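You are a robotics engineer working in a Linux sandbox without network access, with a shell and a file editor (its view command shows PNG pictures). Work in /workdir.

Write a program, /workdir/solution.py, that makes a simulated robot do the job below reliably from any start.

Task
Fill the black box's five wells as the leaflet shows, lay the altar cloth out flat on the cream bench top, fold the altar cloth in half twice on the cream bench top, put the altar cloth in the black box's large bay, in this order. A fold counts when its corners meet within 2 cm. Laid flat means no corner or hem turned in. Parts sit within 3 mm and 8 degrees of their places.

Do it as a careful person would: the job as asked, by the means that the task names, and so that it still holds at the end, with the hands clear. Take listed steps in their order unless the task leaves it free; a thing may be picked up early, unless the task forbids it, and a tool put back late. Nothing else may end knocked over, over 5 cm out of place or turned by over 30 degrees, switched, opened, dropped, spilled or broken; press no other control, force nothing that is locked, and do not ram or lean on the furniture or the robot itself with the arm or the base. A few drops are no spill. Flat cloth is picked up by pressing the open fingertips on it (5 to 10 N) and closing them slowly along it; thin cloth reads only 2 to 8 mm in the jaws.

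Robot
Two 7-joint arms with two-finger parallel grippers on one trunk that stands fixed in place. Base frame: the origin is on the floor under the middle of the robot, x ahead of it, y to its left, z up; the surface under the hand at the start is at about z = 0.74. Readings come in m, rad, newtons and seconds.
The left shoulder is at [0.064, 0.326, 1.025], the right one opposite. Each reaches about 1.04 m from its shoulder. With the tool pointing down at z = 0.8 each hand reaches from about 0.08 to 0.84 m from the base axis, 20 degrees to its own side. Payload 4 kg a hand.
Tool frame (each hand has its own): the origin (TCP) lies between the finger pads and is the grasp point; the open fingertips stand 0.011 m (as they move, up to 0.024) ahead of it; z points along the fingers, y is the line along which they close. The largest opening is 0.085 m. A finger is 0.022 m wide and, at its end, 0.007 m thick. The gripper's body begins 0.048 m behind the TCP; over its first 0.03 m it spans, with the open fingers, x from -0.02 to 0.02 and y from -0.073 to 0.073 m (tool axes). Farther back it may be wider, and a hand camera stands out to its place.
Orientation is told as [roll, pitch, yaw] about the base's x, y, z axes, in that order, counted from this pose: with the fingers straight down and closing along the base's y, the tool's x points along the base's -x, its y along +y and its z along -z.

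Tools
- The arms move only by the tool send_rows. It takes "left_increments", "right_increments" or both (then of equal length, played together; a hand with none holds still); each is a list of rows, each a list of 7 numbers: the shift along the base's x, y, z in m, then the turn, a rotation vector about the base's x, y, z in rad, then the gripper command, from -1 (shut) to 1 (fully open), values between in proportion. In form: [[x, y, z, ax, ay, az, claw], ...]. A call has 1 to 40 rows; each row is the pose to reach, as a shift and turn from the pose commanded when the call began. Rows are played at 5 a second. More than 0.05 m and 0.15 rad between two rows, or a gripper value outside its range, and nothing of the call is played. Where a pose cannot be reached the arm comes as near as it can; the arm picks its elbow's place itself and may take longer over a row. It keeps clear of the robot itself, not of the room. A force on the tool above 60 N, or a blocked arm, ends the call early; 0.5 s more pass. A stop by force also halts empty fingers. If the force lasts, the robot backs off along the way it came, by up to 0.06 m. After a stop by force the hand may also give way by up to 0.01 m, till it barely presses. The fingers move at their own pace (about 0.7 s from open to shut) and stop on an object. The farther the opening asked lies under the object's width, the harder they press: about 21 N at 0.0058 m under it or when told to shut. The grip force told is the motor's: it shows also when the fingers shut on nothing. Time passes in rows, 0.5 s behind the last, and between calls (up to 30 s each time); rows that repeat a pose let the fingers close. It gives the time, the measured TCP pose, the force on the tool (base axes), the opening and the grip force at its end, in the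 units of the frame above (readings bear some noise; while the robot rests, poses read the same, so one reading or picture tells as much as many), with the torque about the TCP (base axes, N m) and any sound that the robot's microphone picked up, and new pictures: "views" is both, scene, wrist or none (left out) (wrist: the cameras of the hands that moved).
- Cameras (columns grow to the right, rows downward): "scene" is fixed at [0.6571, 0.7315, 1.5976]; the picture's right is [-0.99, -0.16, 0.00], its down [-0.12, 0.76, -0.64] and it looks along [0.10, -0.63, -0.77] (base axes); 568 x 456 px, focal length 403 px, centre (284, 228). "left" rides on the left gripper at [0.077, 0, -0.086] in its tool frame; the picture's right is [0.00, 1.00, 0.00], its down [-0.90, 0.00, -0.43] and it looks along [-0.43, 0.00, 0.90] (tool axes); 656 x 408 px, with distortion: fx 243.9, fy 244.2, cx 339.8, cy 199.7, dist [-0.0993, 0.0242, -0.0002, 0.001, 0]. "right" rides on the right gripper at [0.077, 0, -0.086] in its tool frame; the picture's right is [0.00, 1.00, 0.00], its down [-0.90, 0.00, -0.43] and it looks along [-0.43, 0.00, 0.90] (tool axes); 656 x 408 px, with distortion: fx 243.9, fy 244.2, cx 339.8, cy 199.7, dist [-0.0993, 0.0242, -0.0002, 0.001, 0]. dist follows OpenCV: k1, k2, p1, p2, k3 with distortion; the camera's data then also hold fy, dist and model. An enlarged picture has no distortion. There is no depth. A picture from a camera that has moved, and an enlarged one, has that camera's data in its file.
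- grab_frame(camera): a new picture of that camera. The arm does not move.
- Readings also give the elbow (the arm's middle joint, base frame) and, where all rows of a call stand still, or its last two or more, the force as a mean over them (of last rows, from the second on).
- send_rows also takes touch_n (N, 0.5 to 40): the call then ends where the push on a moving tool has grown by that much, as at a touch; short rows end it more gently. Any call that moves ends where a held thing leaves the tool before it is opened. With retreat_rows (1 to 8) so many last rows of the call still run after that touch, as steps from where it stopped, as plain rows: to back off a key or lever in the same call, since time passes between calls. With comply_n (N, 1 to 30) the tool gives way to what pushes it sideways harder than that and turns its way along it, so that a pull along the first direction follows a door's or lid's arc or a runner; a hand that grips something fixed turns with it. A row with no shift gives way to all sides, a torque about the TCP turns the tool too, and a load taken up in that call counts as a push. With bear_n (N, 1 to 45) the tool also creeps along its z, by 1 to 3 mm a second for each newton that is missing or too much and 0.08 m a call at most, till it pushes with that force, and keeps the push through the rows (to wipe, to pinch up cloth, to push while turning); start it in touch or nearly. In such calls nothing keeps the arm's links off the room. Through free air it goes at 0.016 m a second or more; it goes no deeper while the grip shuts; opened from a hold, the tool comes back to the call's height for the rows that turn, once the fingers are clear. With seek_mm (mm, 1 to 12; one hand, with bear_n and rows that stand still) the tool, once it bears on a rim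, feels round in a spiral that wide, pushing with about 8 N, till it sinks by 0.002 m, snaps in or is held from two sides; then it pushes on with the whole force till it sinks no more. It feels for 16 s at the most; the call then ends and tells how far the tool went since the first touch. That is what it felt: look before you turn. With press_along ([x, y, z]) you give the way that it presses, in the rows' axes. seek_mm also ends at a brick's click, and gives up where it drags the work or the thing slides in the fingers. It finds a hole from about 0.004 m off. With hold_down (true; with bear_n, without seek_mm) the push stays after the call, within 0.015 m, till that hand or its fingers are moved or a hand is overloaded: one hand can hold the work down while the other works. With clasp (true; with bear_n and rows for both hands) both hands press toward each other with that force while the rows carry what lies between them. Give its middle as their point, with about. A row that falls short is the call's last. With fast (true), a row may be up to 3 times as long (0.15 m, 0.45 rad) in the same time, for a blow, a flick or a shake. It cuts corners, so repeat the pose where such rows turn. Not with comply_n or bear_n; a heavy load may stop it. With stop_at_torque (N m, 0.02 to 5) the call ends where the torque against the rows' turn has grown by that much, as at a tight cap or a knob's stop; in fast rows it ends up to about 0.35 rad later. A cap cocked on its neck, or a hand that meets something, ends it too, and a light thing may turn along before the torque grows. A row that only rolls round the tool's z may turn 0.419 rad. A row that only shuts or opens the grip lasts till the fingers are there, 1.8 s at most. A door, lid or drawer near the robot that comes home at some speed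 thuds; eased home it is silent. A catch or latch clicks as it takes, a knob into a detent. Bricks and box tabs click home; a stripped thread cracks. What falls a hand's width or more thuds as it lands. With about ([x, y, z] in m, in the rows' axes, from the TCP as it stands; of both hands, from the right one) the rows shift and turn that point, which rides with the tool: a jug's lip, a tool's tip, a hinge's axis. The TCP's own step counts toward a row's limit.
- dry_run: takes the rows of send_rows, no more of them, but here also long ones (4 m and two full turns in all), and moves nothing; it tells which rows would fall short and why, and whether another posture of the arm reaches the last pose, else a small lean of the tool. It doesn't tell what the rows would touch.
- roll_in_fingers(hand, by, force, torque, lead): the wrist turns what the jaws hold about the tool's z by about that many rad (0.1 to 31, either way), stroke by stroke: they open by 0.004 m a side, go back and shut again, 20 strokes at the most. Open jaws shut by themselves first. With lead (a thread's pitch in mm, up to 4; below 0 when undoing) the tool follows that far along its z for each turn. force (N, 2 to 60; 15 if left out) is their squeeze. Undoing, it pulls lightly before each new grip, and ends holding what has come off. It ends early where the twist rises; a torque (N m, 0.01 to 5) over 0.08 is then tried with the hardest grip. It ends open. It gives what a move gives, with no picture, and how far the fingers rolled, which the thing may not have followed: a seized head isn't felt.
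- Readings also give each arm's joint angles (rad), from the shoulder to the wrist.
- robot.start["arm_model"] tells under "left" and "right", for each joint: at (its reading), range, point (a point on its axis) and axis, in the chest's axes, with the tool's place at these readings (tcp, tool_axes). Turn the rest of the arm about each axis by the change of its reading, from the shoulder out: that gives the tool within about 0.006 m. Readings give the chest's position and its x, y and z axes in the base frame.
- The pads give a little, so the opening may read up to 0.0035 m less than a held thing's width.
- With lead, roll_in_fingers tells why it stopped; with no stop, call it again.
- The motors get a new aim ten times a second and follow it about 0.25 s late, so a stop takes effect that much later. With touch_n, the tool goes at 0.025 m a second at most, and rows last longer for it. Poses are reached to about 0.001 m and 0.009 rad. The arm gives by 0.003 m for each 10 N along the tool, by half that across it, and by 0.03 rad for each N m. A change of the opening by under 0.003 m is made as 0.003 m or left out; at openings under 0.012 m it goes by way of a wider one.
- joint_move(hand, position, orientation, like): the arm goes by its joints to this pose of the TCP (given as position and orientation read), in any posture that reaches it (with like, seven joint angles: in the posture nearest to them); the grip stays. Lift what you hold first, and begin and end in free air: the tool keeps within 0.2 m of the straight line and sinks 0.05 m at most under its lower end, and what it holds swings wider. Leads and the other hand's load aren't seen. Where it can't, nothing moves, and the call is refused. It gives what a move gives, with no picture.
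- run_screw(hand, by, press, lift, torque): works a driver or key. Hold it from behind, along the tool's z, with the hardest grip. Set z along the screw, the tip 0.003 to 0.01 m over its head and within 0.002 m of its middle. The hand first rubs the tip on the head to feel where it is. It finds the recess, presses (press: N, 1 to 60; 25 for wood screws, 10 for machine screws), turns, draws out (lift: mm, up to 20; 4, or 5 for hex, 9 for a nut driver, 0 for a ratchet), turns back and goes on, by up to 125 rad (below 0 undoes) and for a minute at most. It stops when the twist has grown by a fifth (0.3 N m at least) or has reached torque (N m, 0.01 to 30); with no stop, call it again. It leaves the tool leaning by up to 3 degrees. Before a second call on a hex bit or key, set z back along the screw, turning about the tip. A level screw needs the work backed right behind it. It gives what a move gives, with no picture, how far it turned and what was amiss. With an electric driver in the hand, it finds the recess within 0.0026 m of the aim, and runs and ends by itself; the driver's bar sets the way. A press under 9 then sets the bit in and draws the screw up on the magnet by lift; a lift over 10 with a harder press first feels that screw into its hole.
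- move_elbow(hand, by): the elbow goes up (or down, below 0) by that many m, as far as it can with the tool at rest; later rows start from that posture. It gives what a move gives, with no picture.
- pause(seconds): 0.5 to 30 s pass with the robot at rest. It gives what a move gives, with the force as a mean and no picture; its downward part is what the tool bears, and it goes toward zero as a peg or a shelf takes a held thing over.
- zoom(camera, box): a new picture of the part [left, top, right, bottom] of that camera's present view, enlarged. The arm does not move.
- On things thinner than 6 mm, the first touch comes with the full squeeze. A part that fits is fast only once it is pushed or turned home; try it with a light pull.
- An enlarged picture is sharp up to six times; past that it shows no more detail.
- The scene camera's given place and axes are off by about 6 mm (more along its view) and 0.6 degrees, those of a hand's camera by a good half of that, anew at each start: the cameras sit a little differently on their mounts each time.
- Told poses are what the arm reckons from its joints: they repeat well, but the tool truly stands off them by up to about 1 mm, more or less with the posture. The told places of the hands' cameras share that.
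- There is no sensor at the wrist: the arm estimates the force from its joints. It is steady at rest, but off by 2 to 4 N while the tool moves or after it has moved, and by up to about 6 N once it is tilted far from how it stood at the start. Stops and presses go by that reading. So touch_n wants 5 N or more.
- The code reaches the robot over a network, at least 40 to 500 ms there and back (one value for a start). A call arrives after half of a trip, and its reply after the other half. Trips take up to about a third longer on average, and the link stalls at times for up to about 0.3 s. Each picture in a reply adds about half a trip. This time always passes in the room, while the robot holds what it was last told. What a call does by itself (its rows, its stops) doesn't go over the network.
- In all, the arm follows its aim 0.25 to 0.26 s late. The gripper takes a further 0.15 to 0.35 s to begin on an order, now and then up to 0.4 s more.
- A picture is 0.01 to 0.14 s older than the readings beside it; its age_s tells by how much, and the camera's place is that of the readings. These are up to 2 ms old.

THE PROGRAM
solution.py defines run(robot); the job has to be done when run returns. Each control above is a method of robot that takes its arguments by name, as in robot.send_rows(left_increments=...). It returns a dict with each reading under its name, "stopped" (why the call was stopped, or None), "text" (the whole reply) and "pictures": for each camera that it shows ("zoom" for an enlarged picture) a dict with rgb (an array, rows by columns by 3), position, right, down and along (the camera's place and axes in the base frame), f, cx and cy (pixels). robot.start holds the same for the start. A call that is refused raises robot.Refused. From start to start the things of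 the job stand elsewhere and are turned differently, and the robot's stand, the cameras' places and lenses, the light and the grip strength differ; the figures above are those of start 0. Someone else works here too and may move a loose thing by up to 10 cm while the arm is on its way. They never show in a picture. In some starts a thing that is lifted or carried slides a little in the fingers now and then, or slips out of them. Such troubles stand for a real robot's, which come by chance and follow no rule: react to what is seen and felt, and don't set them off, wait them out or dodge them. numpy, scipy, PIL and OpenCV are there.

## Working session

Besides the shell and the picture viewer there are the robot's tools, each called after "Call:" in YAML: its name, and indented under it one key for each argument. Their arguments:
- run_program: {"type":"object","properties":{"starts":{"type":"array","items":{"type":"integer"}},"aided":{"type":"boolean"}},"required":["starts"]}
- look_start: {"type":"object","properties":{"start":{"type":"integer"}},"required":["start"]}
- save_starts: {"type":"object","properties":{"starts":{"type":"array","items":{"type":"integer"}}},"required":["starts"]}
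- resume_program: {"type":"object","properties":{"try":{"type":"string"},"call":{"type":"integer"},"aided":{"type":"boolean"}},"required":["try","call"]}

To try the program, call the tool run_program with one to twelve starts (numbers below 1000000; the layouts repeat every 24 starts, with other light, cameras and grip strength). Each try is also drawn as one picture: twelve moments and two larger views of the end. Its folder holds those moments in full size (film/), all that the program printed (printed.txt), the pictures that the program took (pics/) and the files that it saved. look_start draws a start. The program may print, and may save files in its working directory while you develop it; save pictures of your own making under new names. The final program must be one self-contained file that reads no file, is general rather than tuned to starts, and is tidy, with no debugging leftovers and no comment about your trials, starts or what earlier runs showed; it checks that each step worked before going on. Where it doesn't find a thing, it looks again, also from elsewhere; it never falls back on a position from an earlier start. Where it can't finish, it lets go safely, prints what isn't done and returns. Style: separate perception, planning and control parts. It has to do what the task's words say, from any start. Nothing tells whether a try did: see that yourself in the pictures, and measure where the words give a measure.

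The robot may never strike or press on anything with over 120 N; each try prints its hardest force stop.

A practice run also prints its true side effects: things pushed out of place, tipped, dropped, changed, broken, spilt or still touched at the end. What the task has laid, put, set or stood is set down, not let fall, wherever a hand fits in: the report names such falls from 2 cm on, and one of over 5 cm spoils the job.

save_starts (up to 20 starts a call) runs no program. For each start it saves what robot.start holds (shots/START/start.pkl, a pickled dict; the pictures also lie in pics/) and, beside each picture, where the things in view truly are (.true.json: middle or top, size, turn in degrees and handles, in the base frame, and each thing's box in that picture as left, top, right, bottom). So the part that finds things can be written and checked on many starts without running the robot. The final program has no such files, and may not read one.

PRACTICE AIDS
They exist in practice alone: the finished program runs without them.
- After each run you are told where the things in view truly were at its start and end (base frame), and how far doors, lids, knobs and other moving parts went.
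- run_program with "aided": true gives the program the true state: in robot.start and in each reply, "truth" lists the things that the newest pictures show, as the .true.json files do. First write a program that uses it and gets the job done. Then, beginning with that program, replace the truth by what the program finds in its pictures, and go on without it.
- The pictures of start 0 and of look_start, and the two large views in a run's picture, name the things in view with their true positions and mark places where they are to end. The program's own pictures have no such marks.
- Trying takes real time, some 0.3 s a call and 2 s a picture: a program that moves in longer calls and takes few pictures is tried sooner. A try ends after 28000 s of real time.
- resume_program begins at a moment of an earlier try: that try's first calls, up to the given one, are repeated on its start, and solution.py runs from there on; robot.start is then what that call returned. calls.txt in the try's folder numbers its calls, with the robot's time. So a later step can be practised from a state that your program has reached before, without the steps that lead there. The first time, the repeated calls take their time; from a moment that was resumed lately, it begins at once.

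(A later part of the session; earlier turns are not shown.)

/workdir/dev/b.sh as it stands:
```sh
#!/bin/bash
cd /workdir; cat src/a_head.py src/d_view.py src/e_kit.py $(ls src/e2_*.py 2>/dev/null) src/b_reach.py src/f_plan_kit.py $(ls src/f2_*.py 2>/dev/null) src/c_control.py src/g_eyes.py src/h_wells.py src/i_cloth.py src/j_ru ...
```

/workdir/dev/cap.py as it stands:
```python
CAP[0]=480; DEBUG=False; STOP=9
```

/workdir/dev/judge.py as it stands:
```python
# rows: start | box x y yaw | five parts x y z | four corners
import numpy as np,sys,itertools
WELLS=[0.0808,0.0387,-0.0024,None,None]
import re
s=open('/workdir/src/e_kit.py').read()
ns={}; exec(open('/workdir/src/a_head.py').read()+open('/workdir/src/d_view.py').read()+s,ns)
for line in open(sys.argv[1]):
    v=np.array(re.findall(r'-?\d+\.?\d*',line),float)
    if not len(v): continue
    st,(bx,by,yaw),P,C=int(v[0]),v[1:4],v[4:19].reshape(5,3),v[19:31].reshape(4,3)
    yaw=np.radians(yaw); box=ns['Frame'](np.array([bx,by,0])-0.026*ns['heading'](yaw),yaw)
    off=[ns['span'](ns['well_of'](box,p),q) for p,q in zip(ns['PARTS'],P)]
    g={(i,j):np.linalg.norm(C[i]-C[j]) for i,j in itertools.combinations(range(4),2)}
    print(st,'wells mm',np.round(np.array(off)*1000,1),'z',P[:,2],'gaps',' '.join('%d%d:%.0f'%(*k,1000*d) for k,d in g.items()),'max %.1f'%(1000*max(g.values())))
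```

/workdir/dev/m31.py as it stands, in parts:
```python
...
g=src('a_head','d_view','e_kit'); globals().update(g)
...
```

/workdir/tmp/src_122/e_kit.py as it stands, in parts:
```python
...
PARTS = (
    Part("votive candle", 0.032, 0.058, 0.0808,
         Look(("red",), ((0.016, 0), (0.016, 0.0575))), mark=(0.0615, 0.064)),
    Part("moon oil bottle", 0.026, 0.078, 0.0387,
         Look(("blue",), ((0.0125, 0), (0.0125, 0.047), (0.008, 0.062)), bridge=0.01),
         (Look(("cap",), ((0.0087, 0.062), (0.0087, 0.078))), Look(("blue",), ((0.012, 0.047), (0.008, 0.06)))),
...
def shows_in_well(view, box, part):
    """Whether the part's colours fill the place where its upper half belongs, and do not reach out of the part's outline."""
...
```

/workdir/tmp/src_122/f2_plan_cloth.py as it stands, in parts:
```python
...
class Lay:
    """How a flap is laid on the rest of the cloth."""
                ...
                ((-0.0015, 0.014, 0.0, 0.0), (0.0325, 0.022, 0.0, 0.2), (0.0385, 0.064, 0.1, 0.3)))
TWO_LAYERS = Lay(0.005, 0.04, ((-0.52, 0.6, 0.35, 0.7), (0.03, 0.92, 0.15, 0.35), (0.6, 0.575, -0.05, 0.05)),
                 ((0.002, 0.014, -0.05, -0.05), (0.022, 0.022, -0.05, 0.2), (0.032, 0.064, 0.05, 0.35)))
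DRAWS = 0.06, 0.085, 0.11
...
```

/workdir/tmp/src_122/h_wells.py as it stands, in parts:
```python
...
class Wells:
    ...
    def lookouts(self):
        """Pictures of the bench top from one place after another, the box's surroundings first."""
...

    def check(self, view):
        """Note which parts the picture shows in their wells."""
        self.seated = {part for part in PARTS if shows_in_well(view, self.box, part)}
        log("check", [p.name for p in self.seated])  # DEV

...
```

```bash
cd /workdir; cat > tmp/r122.txt <<'E'
216 0.76 -0.338 -80 0.858 -0.428 0.781 0.817 -0.435 0.791 0.776 -0.442 0.783 0.735 -0.449 0.788 0.697 -0.456 0.784 [0.703, -0.397, 0.747], [0.705, -0.402, 0.748], [0.698, -0.391, 0.752], [0.701, -0.4, 0.745]
217 0.782 -0.285 -93 0.857 -0.394 0.781 0.815 -0.391 0.791 0.775 -0.389 0.783 0.734 -0.388 0.788 0.694 -0.385 0.784 [0.708, -0.341, 0.747], [0.711, -0.333, 0.748], [0.708, -0.324, 0.753], [0.707, -0.343, 0.745]
218 0.755 -0.392 -94 0.829 -0.503 0.781 0.787 -0.5 0.791 0.745 -0.497 0.783 0.705 -0.494 0.788 0.666 -0.491 0.784 [0.685, -0.437, 0.747], [0.685, -0.441, 0.748], [0.684, -0.435, 0.753], [0.685, -0.438, 0.745]
219 0.774 -0.376 -95 0.846 -0.487 0.781 0.805 -0.484 0.791 0.764 -0.48 0.783 0.723 -0.477 0.788 0.684 -0.474 0.784 [0.703, -0.422, 0.746], [0.701, -0.426, 0.747], [0.701, -0.417, 0.752], [0.704, -0.426, 0.745]
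220 0.754 -0.324 -93 0.83 -0.433 0.781 0.788 -0.431 0.791 0.747 -0.429 0.783 0.706 -0.426 0.788 0.667 -0.425 0.784 [0.682, -0.377, 0.747], [0.681, -0.374, 0.748], [0.679, -0.366, 0.751], [0.683, -0.379, 0.745]
221 0.764 -0.37 -102 0.821 -0.489 0.781 0.78 -0.48 0.791 0.74 -0.472 0.783 0.699 -0.464 0.788 0.662 -0.455 0.784 [0.688, -0.407, 0.747], [0.686, -0.409, 0.748], [0.685, -0.398, 0.752], [0.688, -0.411, 0.745]
222 0.716 -0.283 -89 0.798 -0.387 0.781 0.756 -0.388 0.791 0.715 -0.388 0.783 0.674 -0.389 0.788 0.635 -0.389 0.784 [0.648, -0.34, 0.747], [0.648, -0.338, 0.748], [0.645, -0.329, 0.752], [0.648, -0.344, 0.745]
223 0.763 -0.37 -92 0.841 -0.477 0.781 0.799 -0.476 0.791 0.758 -0.475 0.783 0.717 -0.474 0.788 0.678 -0.473 0.784 [0.688, -0.413, 0.747], [0.69, -0.417, 0.747], [0.69, -0.407, 0.753], [0.688, -0.416, 0.745]
224 0.736 -0.326 -110 0.777 -0.452 0.781 0.737 -0.438 0.791 0.699 -0.424 0.783 0.66 -0.41 0.788 0.623 -0.397 0.784 [0.654, -0.346, 0.747], [0.655, -0.351, 0.747], [0.654, -0.343, 0.752], [0.651, -0.347, 0.745]
225 0.703 -0.364 -89 0.786 -0.468 0.781 0.744 -0.468 0.791 0.703 -0.469 0.783 0.662 -0.47 0.788 0.622 -0.47 0.784 [0.639, -0.411, 0.747], [0.634, -0.417, 0.746], [0.633, -0.412, 0.752], [0.639, -0.413, 0.745]
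226 0.746 -0.334 -87 0.832 -0.435 0.781 0.79 -0.437 0.791 0.749 -0.438 0.783 0.708 -0.44 0.788 0.669 -0.442 0.784 [0.677, -0.388, 0.747], [0.679, -0.389, 0.748], [0.677, -0.381, 0.752], [0.678, -0.39, 0.745]
227 0.759 -0.318 -84 0.851 -0.413 0.781 0.81 -0.417 0.791 0.769 -0.422 0.783 0.728 -0.427 0.788 0.689 -0.431 0.784 [0.694, -0.378, 0.747], [0.693, -0.38, 0.748], [0.694, -0.37, 0.752], [0.694, -0.381, 0.745]
E
python3 dev/judge.py tmp/r122.txt; python3 dev/stages.py 122 0 6 a;  python3 dev/stages.py 122 6 12 b; ls runs/122_start224/pics | tail -8; grep -n "def shows_in_well" -A22 src/e_kit.py
```

```text
216 wells mm [0.7 0.7 0.2 0.6 0.3] z [0.781 0.791 0.783 0.788 0.784] gaps 01:5 02:9 03:4 12:14 13:5 23:12 max 13.6
217 wells mm [0.2 0.9 1.2 0.8 0.6] z [0.781 0.791 0.783 0.788 0.784] gaps 01:9 02:18 03:3 12:11 13:11 23:21 max 20.6
218 wells mm [1.  0.9 0.5 0.6 0.5] z [0.781 0.791 0.783 0.788 0.784] gaps 01:4 02:6 03:2 12:8 13:4 23:9 max 8.6
219 wells mm [0.9 1.6 1.6 1.3 1.4] z [0.781 0.791 0.783 0.788 0.784] gaps 01:5 02:8 03:4 12:10 13:4 23:12 max 11.8
220 wells mm [0.8 0.9 0.9 0.9 0.9] z [0.781 0.791 0.783 0.788 0.784] gaps 01:3 02:12 03:3 12:9 13:6 23:15 max 14.9
221 wells mm [0.5 0.8 0.3 0.9 0.7] z [0.781 0.791 0.783 0.788 0.784] gaps 01:3 02:11 03:4 12:12 13:4 23:15 max 15.1
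222 wells mm [0.8 0.9 0.4 0.6 0.6] z [0.781 0.791 0.783 0.788 0.784] gaps 01:2 02:12 03:4 12:10 13:7 23:17 max 16.8
223 wells mm [1.2 1.  1.1 1.1 1.4] z [0.781 0.791 0.783 0.788 0.784] gaps 01:4 02:9 03:4 12:12 13:3 23:12 max 12.2
224 wells mm [1.  0.6 1.2 0.6 0.6] z [0.781 0.791 0.783 0.788 0.784] gaps 01:5 02:6 03:4 12:9 13:6 23:9 max 9.5
225 wells mm [0.6 0.6 0.6 0.5 0.6] z [0.781 0.791 0.783 0.788 0.784] gaps 01:8 02:8 03:3 12:8 13:6 23:9 max 9.3
226 wells mm [0.4 0.2 1.  1.2 1.2] z [0.781 0.791 0.783 0.788 0.784] gaps 01:2 02:9 03:3 12:9 13:3 23:11 max 11.4
227 wells mm [1.2 2.1 1.6 1.1 1. ] z [0.781 0.791 0.783 0.788 0.784] gaps 01:2 02:9 03:4 12:11 13:3 23:13 max 13.0
start216 [0.33, 0.66, 0.87, 0.88, 0.96, 0.95, 0.94, 0.5, 0.49, 0.26, 0.26, 0.27]
start217 [0.34, 0.67, 0.98, 0.99, 0.96, 0.51, 0.49, 0.26, 0.26, 0.27]
start218 [0.32, 0.69, 0.91, 0.98, 0.98, 0.97, 0.52, 0.49, 0.27, 0.27, 0.28]
start219 [0.33, 0.65, 0.91, 0.9, 0.95, 0.98, 0.95, 0.5, 0.48, 0.26, 0.26, 0.26]
start220 [0.34, 0.66, 0.95, 0.97, 0.98, 0.96, 0.51, 0.49, 0.26, 0.27, 0.27]
start221 [0.34, 0.69, 0.99, 1.0, 0.97, 0.52, 0.49, 0.27, 0.28, 0.27]
start222 [0.32, 0.66, 0.88, 0.91, 0.96, 0.96, 0.96, 0.94, 0.5, 0.47, 0.26, 0.26, 0.27]
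start223 [0.32, 0.64, 0.87, 0.95, 0.95, 0.93, 0.49, 0.47, 0.25, 0.26, 0.26]
start224 [0.32, 0.63, 0.84, 0.83, 0.95, 0.94, 0.93, 0.49, 0.47, 0.26, 0.26, 0.27]
start225 [0.32, 0.65, 0.97, 0.98, 0.95, 0.51, 0.48, 0.27, 0.27, 0.28]
start226 [0.34, 0.67, 0.97, 0.99, 1.01, 0.98, 0.52, 0.5, 0.27, 0.27, 0.28]
start227 [0.32, 0.67, 0.97, 0.98, 0.96, 0.51, 0.49, 0.26, 0.27, 0.27]
234_right.json
234_right.png
240_right.json
240_right.png
241_zoom.json
241_zoom.png
242_right.json
242_right.png
340:def shows_in_well(view, box, part):
341-    """Whether the part's colours fill the place where its upper half belongs, and do not reach out of the part's outline."""
342-    foot, rings, mask = well_of(box, part), part.body.outline, tidied(view.mask(*part.body.colours), 1, 0)
343-    upper, roomy = view.silhouette(foot + np.maximum(rings, [-1, -1, 0.03])), view.silhouette(foot + rings * [1.35, 1.35, 1.06])
344-    pieces = [piece for piece in blobs(mask) if upper[tuple(piece.T[::-1])].any()]
345-    return (bool(pieces) and mask[upper].mean() > (0.02 if "blue" in part.body.colours else 0.35)
346-            and roomy[tuple(np.vstack(pieces).T[::-1])].mean() > 0.85)
347-
348-
349-def rides_along(before, after):
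350-    """Whether the box's stars keep their places in these pictures, between which the hand has risen."""
351-    first, second = star_pixels(before), star_pixels(after)
352-    log("stars", len(first), len(second), len(first) and len(second) and np.linalg.norm(first[:, None] - second, axis=-1).min(1))  # DEV
353-    return min(len(first), len(second)) > 1 and np.median(np.linalg.norm(first[:, None] - second, axis=-1).min(1)) < 13
354-
355-
356-def is_bare(view, spot, radius=0.05):
357-    """Whether the picture shows nothing but bench top round this spot."""
358-    pixels = view.project(spot + np.c_[RAYS, np.zeros(len(RAYS))] * radius * np.array([0.2, 0.6, 1])[:, None, None])
359-    return view.inside(pixels).all() and view.sample(view.mask("bench").astype(np.float32), pixels).mean() > 0.9
```

View /workdir/tmp/a.png

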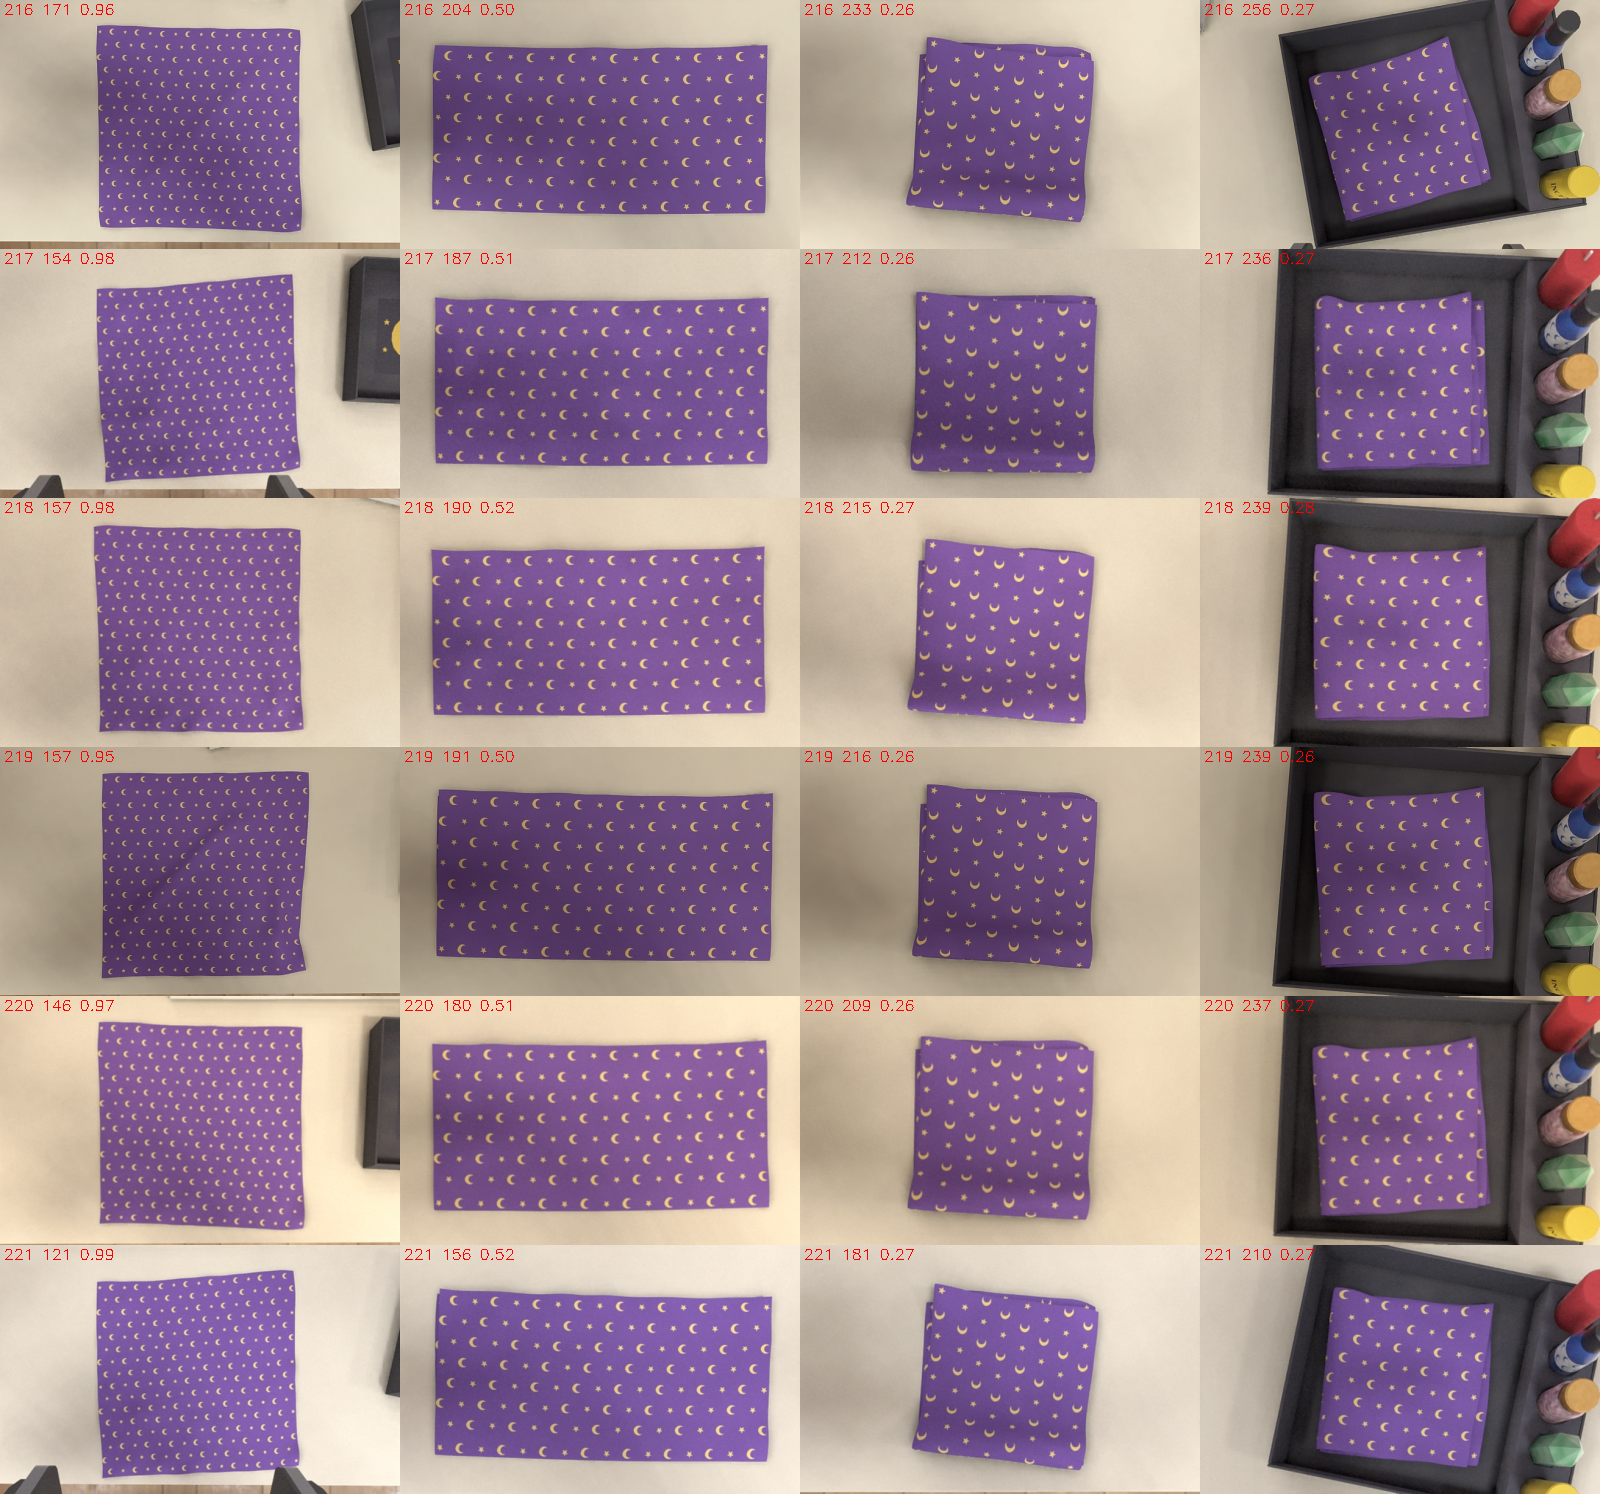

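View /workdir/tmp/b.png

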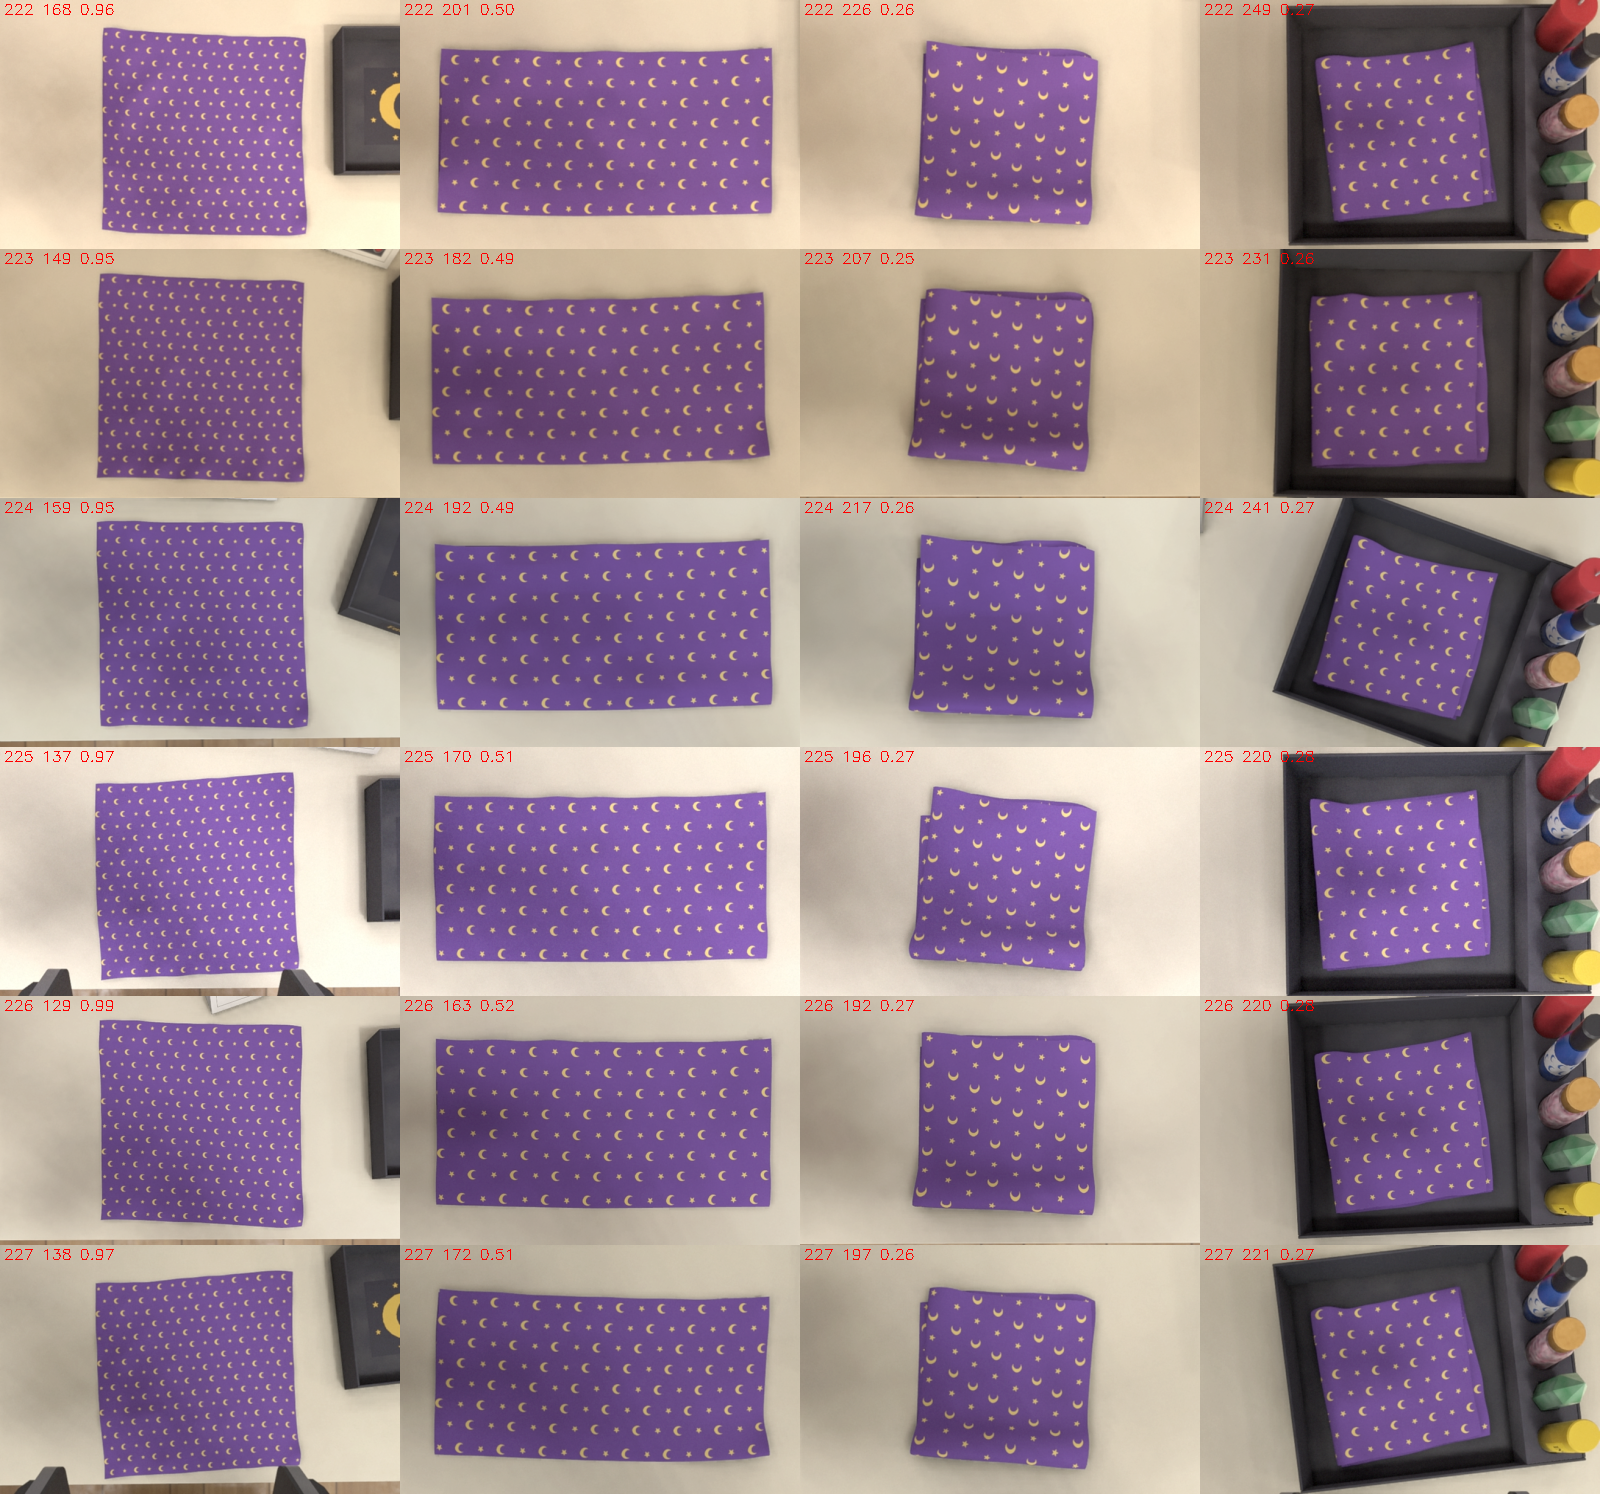

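```bash
cd /workdir; python3 dev/f2.py 121; cat > dev/f7.py <<'E'
# offsets of the layers on the bench and in the bay, in the fold's axes (a: away from the crease, b: toward the first crease)
import sys,glob,re,numpy as np,itertools,pickle
def C(l): return np.array([list(map(int,m.split())) for m in re.findall(r'\(([-\d ]+)\)',l)],float)
R=[]
for run in sys.argv[1:]:
  for d in sorted(glob.glob(f'/workdir/runs/{run}_start*'),key=lambda d:int(d.split('start')[-1])):
    try: L=open(d+'/log.txt').read().split('\n')
    except: continue
    st=int(d.split('start')[-1]); left=[C(l) for l in L if '] left open' in l]; neat=[np.array(eval(l[l.index('[['):])) for l in L if 'neat?' in l]
    if len(left)!=3 or len(neat)!=3: continue
    out=[]
    for k,(c,q) in enumerate(zip(left[1:],neat[1:])):
        m=q.mean(0); e=[q[0]-q[1],q[0]-q[3]]; e=[v/np.linalg.norm(v) for v in e]
        yaw=-np.pi/4 if st%24==16 else 0; ref=np.array([np.cos(yaw-k*np.pi/2),np.sin(yaw-k*np.pi/2)])
        a,b=sorted(e,key=lambda v:-abs(v@ref)); out.append(np.c_[(c[:,:2]-c[3,:2])@a,-(c[:,:2]-c[3,:2])@b,c[:,2]-c[3,2]])
    R.append(out); gap=lambda o:max(np.linalg.norm(p-q) for p,q in itertools.combinations(o,2))
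    print(run,'%3d'%st,*['| '+' '.join('%+3.0f,%+3.0f,%+2.0f'%tuple(p) for p in o[:3])+'  g%2.0f'%gap(o) for o in out])
R=np.array(R); print('mean',R.mean(0)[:,:3].round(1).tolist()); print('sd',R.std(0)[:,:3].round(1).tolist()); print('shift',(R[:,1]-R[:,0]).mean(0).round(1).tolist(),(R[:,1]-R[:,0]).std(0).round(1).tolist())
for da in (-3,0,1.5,3,5):
    row=[]
    for db in (-3,0,3,5):
        S=R.copy(); S[:,:,1:3,0]+=da; S[:,:,1:3,1]+=db; g=np.array([[gap(o) for o in r] for r in S]); row.append('%4.1f/%4.1f  %4.1f/%4.1f'%(g[:,0].mean(),g[:,0].max(),g[:,1].mean(),g[:,1].max()))
    print(da,' | '.join(row))
E
python3 dev/f7.py 121; python3 dev/f7.py 120;  python3 dev/f7.py 117; sed -n 552,575p src/f2_plan_cloth.py
```

```text
121/14  3012 l ov30 pre far  +6, -2 near  -2, +2 | low  +0, +0 -55, +0 -55, -1 | held -54, +4 z31 -66, -2 z37 | end  +4, -2 +11, +1  +4, -4 top 0.763
121/16  3012 r ov28 pre far  -1, -1 near  +0, +4 | low  -1, +1 -43,+39 -43,+39 | held -42,+43 z31 -66,+63 z45 | end  -1, +0  +2, -8  +0, -8 top 0.76
121/119 3012 l ov33 pre far  -1, +4 near  -5, +1 | low  -1, +0 -109, -2 -109, -2 | held -123, +1 z28 -150, +0 z42 | end  -1, +4  -6, -4 -12, -3 top 0.758
121/130 3012 l ov27 pre far  -3, -4 near  -8, +3 | low  -1, +0 -84, -3 -84, -3 | held -89, -6 z31 -120,-10 z44 | end  -3, -4  +5,-11  +0,-13 top 0.76
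121/168 3012 l ov27 pre far  -5, -3 near  -6, +2 | low  +0, +0 -57, -3 -57, -3 | held -62, +0 z30 -92, -5 z41 | end  -4, -3  +5, -1  -4, -6 top 0.762
121/170 3012 l ov29 pre far  +6, +0 near  +2, -2 | low  -1, +0 -77, +3 -77, +3 | held -78, +6 z23 -99, +4 z42 | end  +3, +0  +4, -6  +9, -2 top 0.761
121/171 3012 l ov28 pre far  -5, -4 near  -6, +2 | low  -1, +0 -85, -6 -85, -6 | held -91, -8 z28 -125, -9 z43 | end  -4, -4  +3, -9  -4,-10 top 0.761
121/173 3012 l ov31 pre far  -2, -6 near  -8, +2 | low  +0, +0 -84, -6 -84, -6 | held -94, -9 z34 -120, -9 z45 | end  -2, -5  +3,-10  +1,-10 top 0.76
121/175 3012 l ov29 pre far  -2, -1 near -10, +0 | low  +0, +0 -84, -4 -84, -4 | held -92, -4 z31 -121, -5 z40 | end  -2, -2  +3, -8  -4, -6 top 0.76
121/177 3012 l ov29 pre far  +5, -5 near  -1, +3 | low  +0, +0 -54, +3 -55, +3 | held -45,+10 z25 -58, -2 z38 | end  +5, -5 +16, -1 +12, -8 top 0.76
121/180 3012 l ov29 pre far  -3, -2 near  -7, +1 | low  +0, +0 -58, +1 -58, +1 | held -62, +4 z30 -76, +0 z37 | end  -3, -3  +6, -4  +0, -5 top 0.761
121  14 |  +4, -2,+2 +11, +1,+2  +4, -4,+8  g11 |  +1, +3,+2  +4, +7,+2  -6, +3,+8  g12
121  16 |  -1, -1,+1  +7, -4,+1  +6, -5,+8  g11 |  -1, -0,+1  +3, -3,+2  -2, -4,+7  g 9
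121 119 |  -1, +4,+3  -6, -4,+0 -12, -4,+6  g14 |  -0, +2,+2  -9, -3,+1 -15, -3,+7  g17
121 130 |  -3, -4,+2  +6,-10,+0  +1,-13,+7  g15 |  -3, +0,+2  +1, -1,+3  -6, -3,+7  g10
121 168 |  -4, -3,+1  +5, -1,+0  -4, -6,+7  g12 |  -4, +0,+2  -0, +2,+2 -12, -2,+8  g14
121 170 |  +3, +0,+1  +4, -6,+1  +9, -2,+8  g12 |  +1, +0,+2  +0, -3,+3  -1, -1,+9  g 9
121 171 |  -4, -4,+1  +4, -9,+0  -3,-10,+7  g13 |  -4, +1,+2  +0, +1,+3  -9, -1,+8  g12
121 173 |  -2, -5,+1  +4,-10,+0  +2,-10,+7  g12 |  -2, -2,+1  -0, -6,+1  -5, -8,+6  g11
121 175 |  -2, -2,+1  +4, -8,+0  -4, -6,+7  g10 |  -4, +2,+2  -5, -1,+2 -14, -1,+8  g16
121 177 |  +5, -5,+1 +16, -1,+1 +12, -8,+7  g16 |  +1, -1,+2  +6, +2,+2  +1, -3,+8  g 9
121 180 |  -3, -3,+1  +6, -4,+0  +0, -5,+7  g 9 |  -4, +1,+2  -0, +2,+2  -9, +1,+7  g11
mean [[[-0.6, -2.3, 1.4], [5.5, -5.0, 0.5], [1.1, -6.6, 7.2]], [[-1.7, 0.6, 1.8], [-0.1, -0.3, 2.1], [-7.2, -2.0, 7.5]]]
sd [[[3.0, 2.5, 0.6], [5.1, 3.7, 0.7], [6.4, 3.1, 0.6]], [[2.1, 1.5, 0.4], [3.8, 3.4, 0.7], [4.9, 2.6, 0.8]]]
shift [[-1.1, 2.9, 0.5], [-5.7, 4.7, 1.6], [-8.3, 4.6, 0.4], [0.0, 0.0, 0.0]] [[1.5, 2.3, 0.7], [2.1, 2.9, 0.9], [2.3, 3.1, 0.8], [0.0, 0.0, 0.0]]
-3 13.9/17.5  14.4/20.1 | 12.3/16.4  13.6/19.4 | 11.3/16.0  13.5/19.2 | 11.0/16.0  13.8/19.4
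0 13.9/17.7  12.8/17.4 | 12.4/16.1  11.9/16.7 | 11.7/16.2  11.7/16.4 | 11.5/16.6  11.9/16.8
1.5 14.2/18.7  12.2/16.2 | 12.8/17.6  11.3/15.4 | 12.1/17.7  11.0/15.1 | 12.1/18.1  11.4/15.6
3 14.8/19.9  11.8/15.0 | 13.4/19.1  10.9/14.1 | 12.8/19.2  10.7/13.9 | 12.8/19.5  11.1/14.4
5 15.9/21.4  11.6/13.6 | 14.6/21.1  10.9/13.6 | 14.1/21.2  10.9/13.6 | 14.2/21.5  11.3/15.1
120  14 |  -4,-10,+2  +4,-16,+0  +1,-12,+7  g16 |  -4, -2,+1  +1, -7,+1  -7, -6,+6  g11
120  22 |  -5, -0,+2  +5, -4,+0  +0, -5,+7  g11 |  -5, +1,+2  +0, +0,+3  -7, -1,+7  g10
120  37 |  +3, -5,+1 +15, -5,+0 +13, -8,+6  g17 |  +2, -1,+2  +8, -2,+2  +5, -4,+7  g 9
120  44 |  +3, -4,+1 +17, -2,+0 +10, -5,+10  g17 |  -0, -1,+2  +9, +2,+1  +2, -1,+8  g10
120 119 |  +1, -2,+1  +5, +0,+2  +3, -6,+11  g13 |  -1, -1,+1  -1, -2,+3  -4, -4,+7  g 9
120 128 |  +2, -2,+2 +14, -4,+0 +13, -6,+7  g16 |  -1, -1,+1  +7, -2,+2  +3, -4,+7  g 9
120 130 |  +5, -2,+2 +18, -5,+0 +13, -7,+6  g19 |  -1, -2,+1  +7, -2,+1  +2, -5,+8  g10
120 145 |  -2, -2,+1  +5, +1,+0  +0, -2,+10  g12 |  -4, +1,+2  -2, +0,+3  -9, +0,+8  g12
120 150 |  +3, -4,+1 +17, -1,+0  +9, -7,+8  g17 |  +3, -1,+2  +9, -1,+2  +2, -4,+8  g10
120 155 |  +1, -4,+1 +13, -3,+1  +6, -8,+9  g14 |  +0, +0,+2  +4, -2,+2  -5, -8,+8  g13
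120 162 |  -1, -1,+1 +10, -3,+0  +4, -5,+7  g11 |  -3, +3,+2  +2, +5,+2  -4, +3,+8  g 9
mean [[[0.7, -3.3, 1.4], [11.3, -3.8, 0.3], [6.8, -6.5, 8.0]], [[-1.2, -0.4, 1.6], [4.0, -0.9, 2.0], [-2.1, -3.1, 7.5]]]
sd [[[3.0, 2.6, 0.5], [5.3, 4.2, 0.6], [5.0, 2.4, 1.7]], [[2.4, 1.6, 0.5], [4.0, 2.8, 0.7], [4.7, 3.1, 0.7]]]
shift [[-1.9, 2.9, 0.3], [-7.4, 2.9, 1.7], [-8.9, 3.4, -0.5], [0.0, 0.0, 0.0]] [[1.7, 2.1, 0.9], [1.9, 3.2, 0.7], [1.5, 2.3, 1.6], [0.0, 0.0, 0.0]]
-3 14.4/18.7  12.2/16.1 | 13.0/15.8  11.1/14.4 | 12.2/15.2  10.8/14.8 | 12.0/15.0  11.0/15.3
0 16.0/19.7  11.3/14.8 | 14.8/18.7  10.3/12.8 | 14.1/18.1  10.1/12.8 | 13.9/18.0  10.5/13.1
1.5 17.0/21.1  11.2/14.3 | 15.9/20.1  10.2/12.8 | 15.2/19.6  10.3/12.8 | 15.1/19.5  10.9/13.2
3 18.1/22.5  11.4/14.0 | 17.0/21.6  10.5/12.8 | 16.4/21.1  10.7/13.4 | 16.4/21.0  11.3/14.4
5 19.6/24.3  12.3/14.6 | 18.7/23.5  11.7/14.4 | 18.2/23.1  11.8/15.3 | 18.2/23.0  12.2/16.1
117  28 |  +1, -2,+2 +11, +2,+2  +7, -2,+7  g11 |  -1, +1,+2  +4, +8,+2  -4, +4,+7  g10
117 119 |  -2, -6,+1  -2, -3,+3  -8, -6,+7  g12 |  -2, -3,+1  -6, +0,+3 -16, -5,+8  g19
117 120 |  -2, -2,+1  +9, -4,+0  +3, -9,+6  g11 |  -5, -2,+1  +1, -4,+2  -6, -7,+6  g11
117 122 |  -0, -3,+2  +1, -1,+3  -4, -1,+7  g 8 |  -4, +0,+2  -8, +2,+3 -16, +1,+8  g18
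117 123 |  +6, -4,+1 +11, -2,+1 +12, -7,+12  g18 |  +2, -1,+2  +4, -2,+3  +3, -3,+8  g 9
117 126 |  +3, -3,+2  +9, +0,+2  +3, -4,+8  g 9 |  -0, -1,+2  +1, +3,+3  -7, -2,+8  g11
117 130 |  -7,-29,+1  +6,-24,+0 -15,-30,+4  g34 |  -5,-23,+0  -1,-18,+0 -26,-29,+3  g39
117 134 |  -1, +7,+3  -2, +1,+2  -8, +2,+8  g11 |  -0, +5,+2  -6, +3,+2 -15, +4,+6  g17
117 135 |  +2, -5,+1  +5, -3,+2  +1, -3,+11  g11 |  +0, -2,+2  -1, -3,+3  -9, -4,+7  g12
117 138 |  +2, -2,+2  +6, +0,+2  +3, -3,+8  g 9 |  -0, -2,+2  -1, +1,+3  -5, +0,+7  g 9
117 142 |  +2, +2,+1  +8, +5,+1  -1, -1,+8  g13 |  -2, +3,+2  -0, +4,+3 -10, +1,+8  g13
mean [[[0.4, -4.2, 1.5], [5.7, -2.6, 1.6], [-0.6, -5.8, 7.8]], [[-1.6, -2.3, 1.6], [-1.2, -0.5, 2.5], [-10.1, -3.6, 6.9]]]
sd [[[3.3, 8.4, 0.7], [4.5, 7.1, 1.0], [7.4, 8.2, 2.1]], [[2.2, 7.0, 0.6], [3.9, 6.5, 0.9], [7.5, 8.7, 1.4]]]
shift [[-1.9, 2.0, 0.1], [-6.9, 2.1, 0.8], [-9.5, 2.2, -0.9], [0.0, 0.0, 0.0]] [[1.9, 1.9, 0.7], [1.5, 2.2, 0.8], [1.3, 1.7, 1.7], [0.0, 0.0, 0.0]]
-3 15.0/38.0  17.8/43.2 | 13.7/35.4  17.1/41.1 | 13.4/32.9  16.9/39.0 | 13.6/31.3  17.2/37.7
0 14.8/36.6  16.0/41.3 | 13.6/34.0  15.2/39.0 | 13.3/31.3  15.1/36.8 | 13.6/29.6  15.3/35.4
1.5 14.9/36.1  15.2/40.4 | 13.9/33.3  14.5/38.0 | 13.5/30.6  14.4/35.8 | 13.9/29.4  14.7/34.4
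3 15.2/35.5  14.7/39.5 | 14.2/32.7  13.9/37.1 | 14.0/30.0  13.9/34.8 | 14.4/29.4  14.3/33.3
5 16.0/34.9  14.2/38.4 | 15.0/32.0  13.6/35.9 | 14.9/29.4  13.7/33.5 | 15.5/29.4  14.0/32.0
        side = max((1, -1), key=lambda side: np.cos(self.box.yaw + side * 0.75 * PI - self.bench.yaw))
        bay = Frame(self.box.origin, self.box.yaw + side * 0.75 * PI)
        stations = [(lip.point(0.05, 0, 0.847), lip.yaw, 0.75, 0.9), (lip.point(0.11, 0, 0.98), lip.yaw, 0.45, 0.8)]
        stations += [(bay.point(ahead, 0, z), bay.yaw, tilt, tilt + slack) for ahead, z, tilt, slack in (
            (0.07, 0.98, 0.45, 0.45), (0.1, 0.93, 0.45, 0.45), (0.084, 0.908, 0.45, 0.4), (0.036, 0.86, 0.45, 0.3),
            (-0.012, 0.806, 0.4, 0.2), (-0.053, 0.764, 0.3, 0.1))]
        grip, route = self.edge_grip(hand, lip, side, 0.0, margin), tips_route(hand, stations, side, 0.0, margin, most_twist=2.95)
        if not (grip and route):
            return None
        leave = [(route[-1][0] + rise * UP, route[-1][1]) for rise in (0.008, 0.07)]
        return Carry.along({hand: grip + route + leave}, 3, 0.025, moved(quad + 0.005 * UP, bay.origin, bay.yaw - lip.yaw))


def pressing(point, facing, lean):
    """The pose whose wide open fingertips stand on either side of the point."""
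    return at_height(point - 0.017 * np.sin(lean) * heading(facing), TOUCH_Z), tool(facing, lean)


def turns_freely(hand, before, after):
    """Whether the wrist gets from one pinch's facing to the other's the short way round."""
    return abs(free_facing(hand, *before.pose(), before.facing) - free_facing(hand, *after.pose(), after.facing)) < PI
```

View /workdir/runs/122_start224/pics/242_right.png

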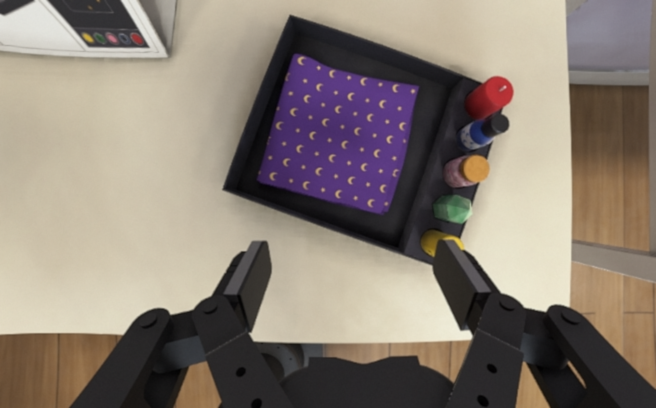

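```bash
cd /workdir; python3 - <<'E'
def sub(f,a,b):
    s=open(f).read(); assert s.count(a)==1,(f,a,s.count(a)); open(f,'w').write(s.replace(a,b))
sub('src/h_wells.py','''    def check(self, view):
        """Note which parts the picture shows in their wells."""
        self.seated = {part for part in PARTS if shows_in_well(view, self.box, part)}
''','''    def check(self, first):
        """Note which parts stand in their wells, by this picture and, while one does not show, by others from elsewhere."""
        self.seated = set()
        for view in itertools.chain([first], self.lookouts()):
            self.seated |= {part for part in PARTS if shows_in_well(view, self.box, part)}
            if len(self.seated) == len(PARTS):
                break
''')
sub('src/f2_plan_cloth.py','((0.002, 0.014, -0.05, -0.05), (0.022, 0.022, -0.05, 0.2), (0.032, 0.064, 0.05, 0.35))','((0.005, 0.014, -0.05, -0.05), (0.025, 0.022, -0.05, 0.2), (0.035, 0.064, 0.05, 0.35))')
sub('src/f2_plan_cloth.py','TWO_LAYERS = Lay(0.005,','TWO_LAYERS = Lay(0.002,')
E
sed -i 's/CAP\[0\]=480/CAP[0]=620/' dev/cap.py; dev/b.sh cap
```

```text
(no output)
```

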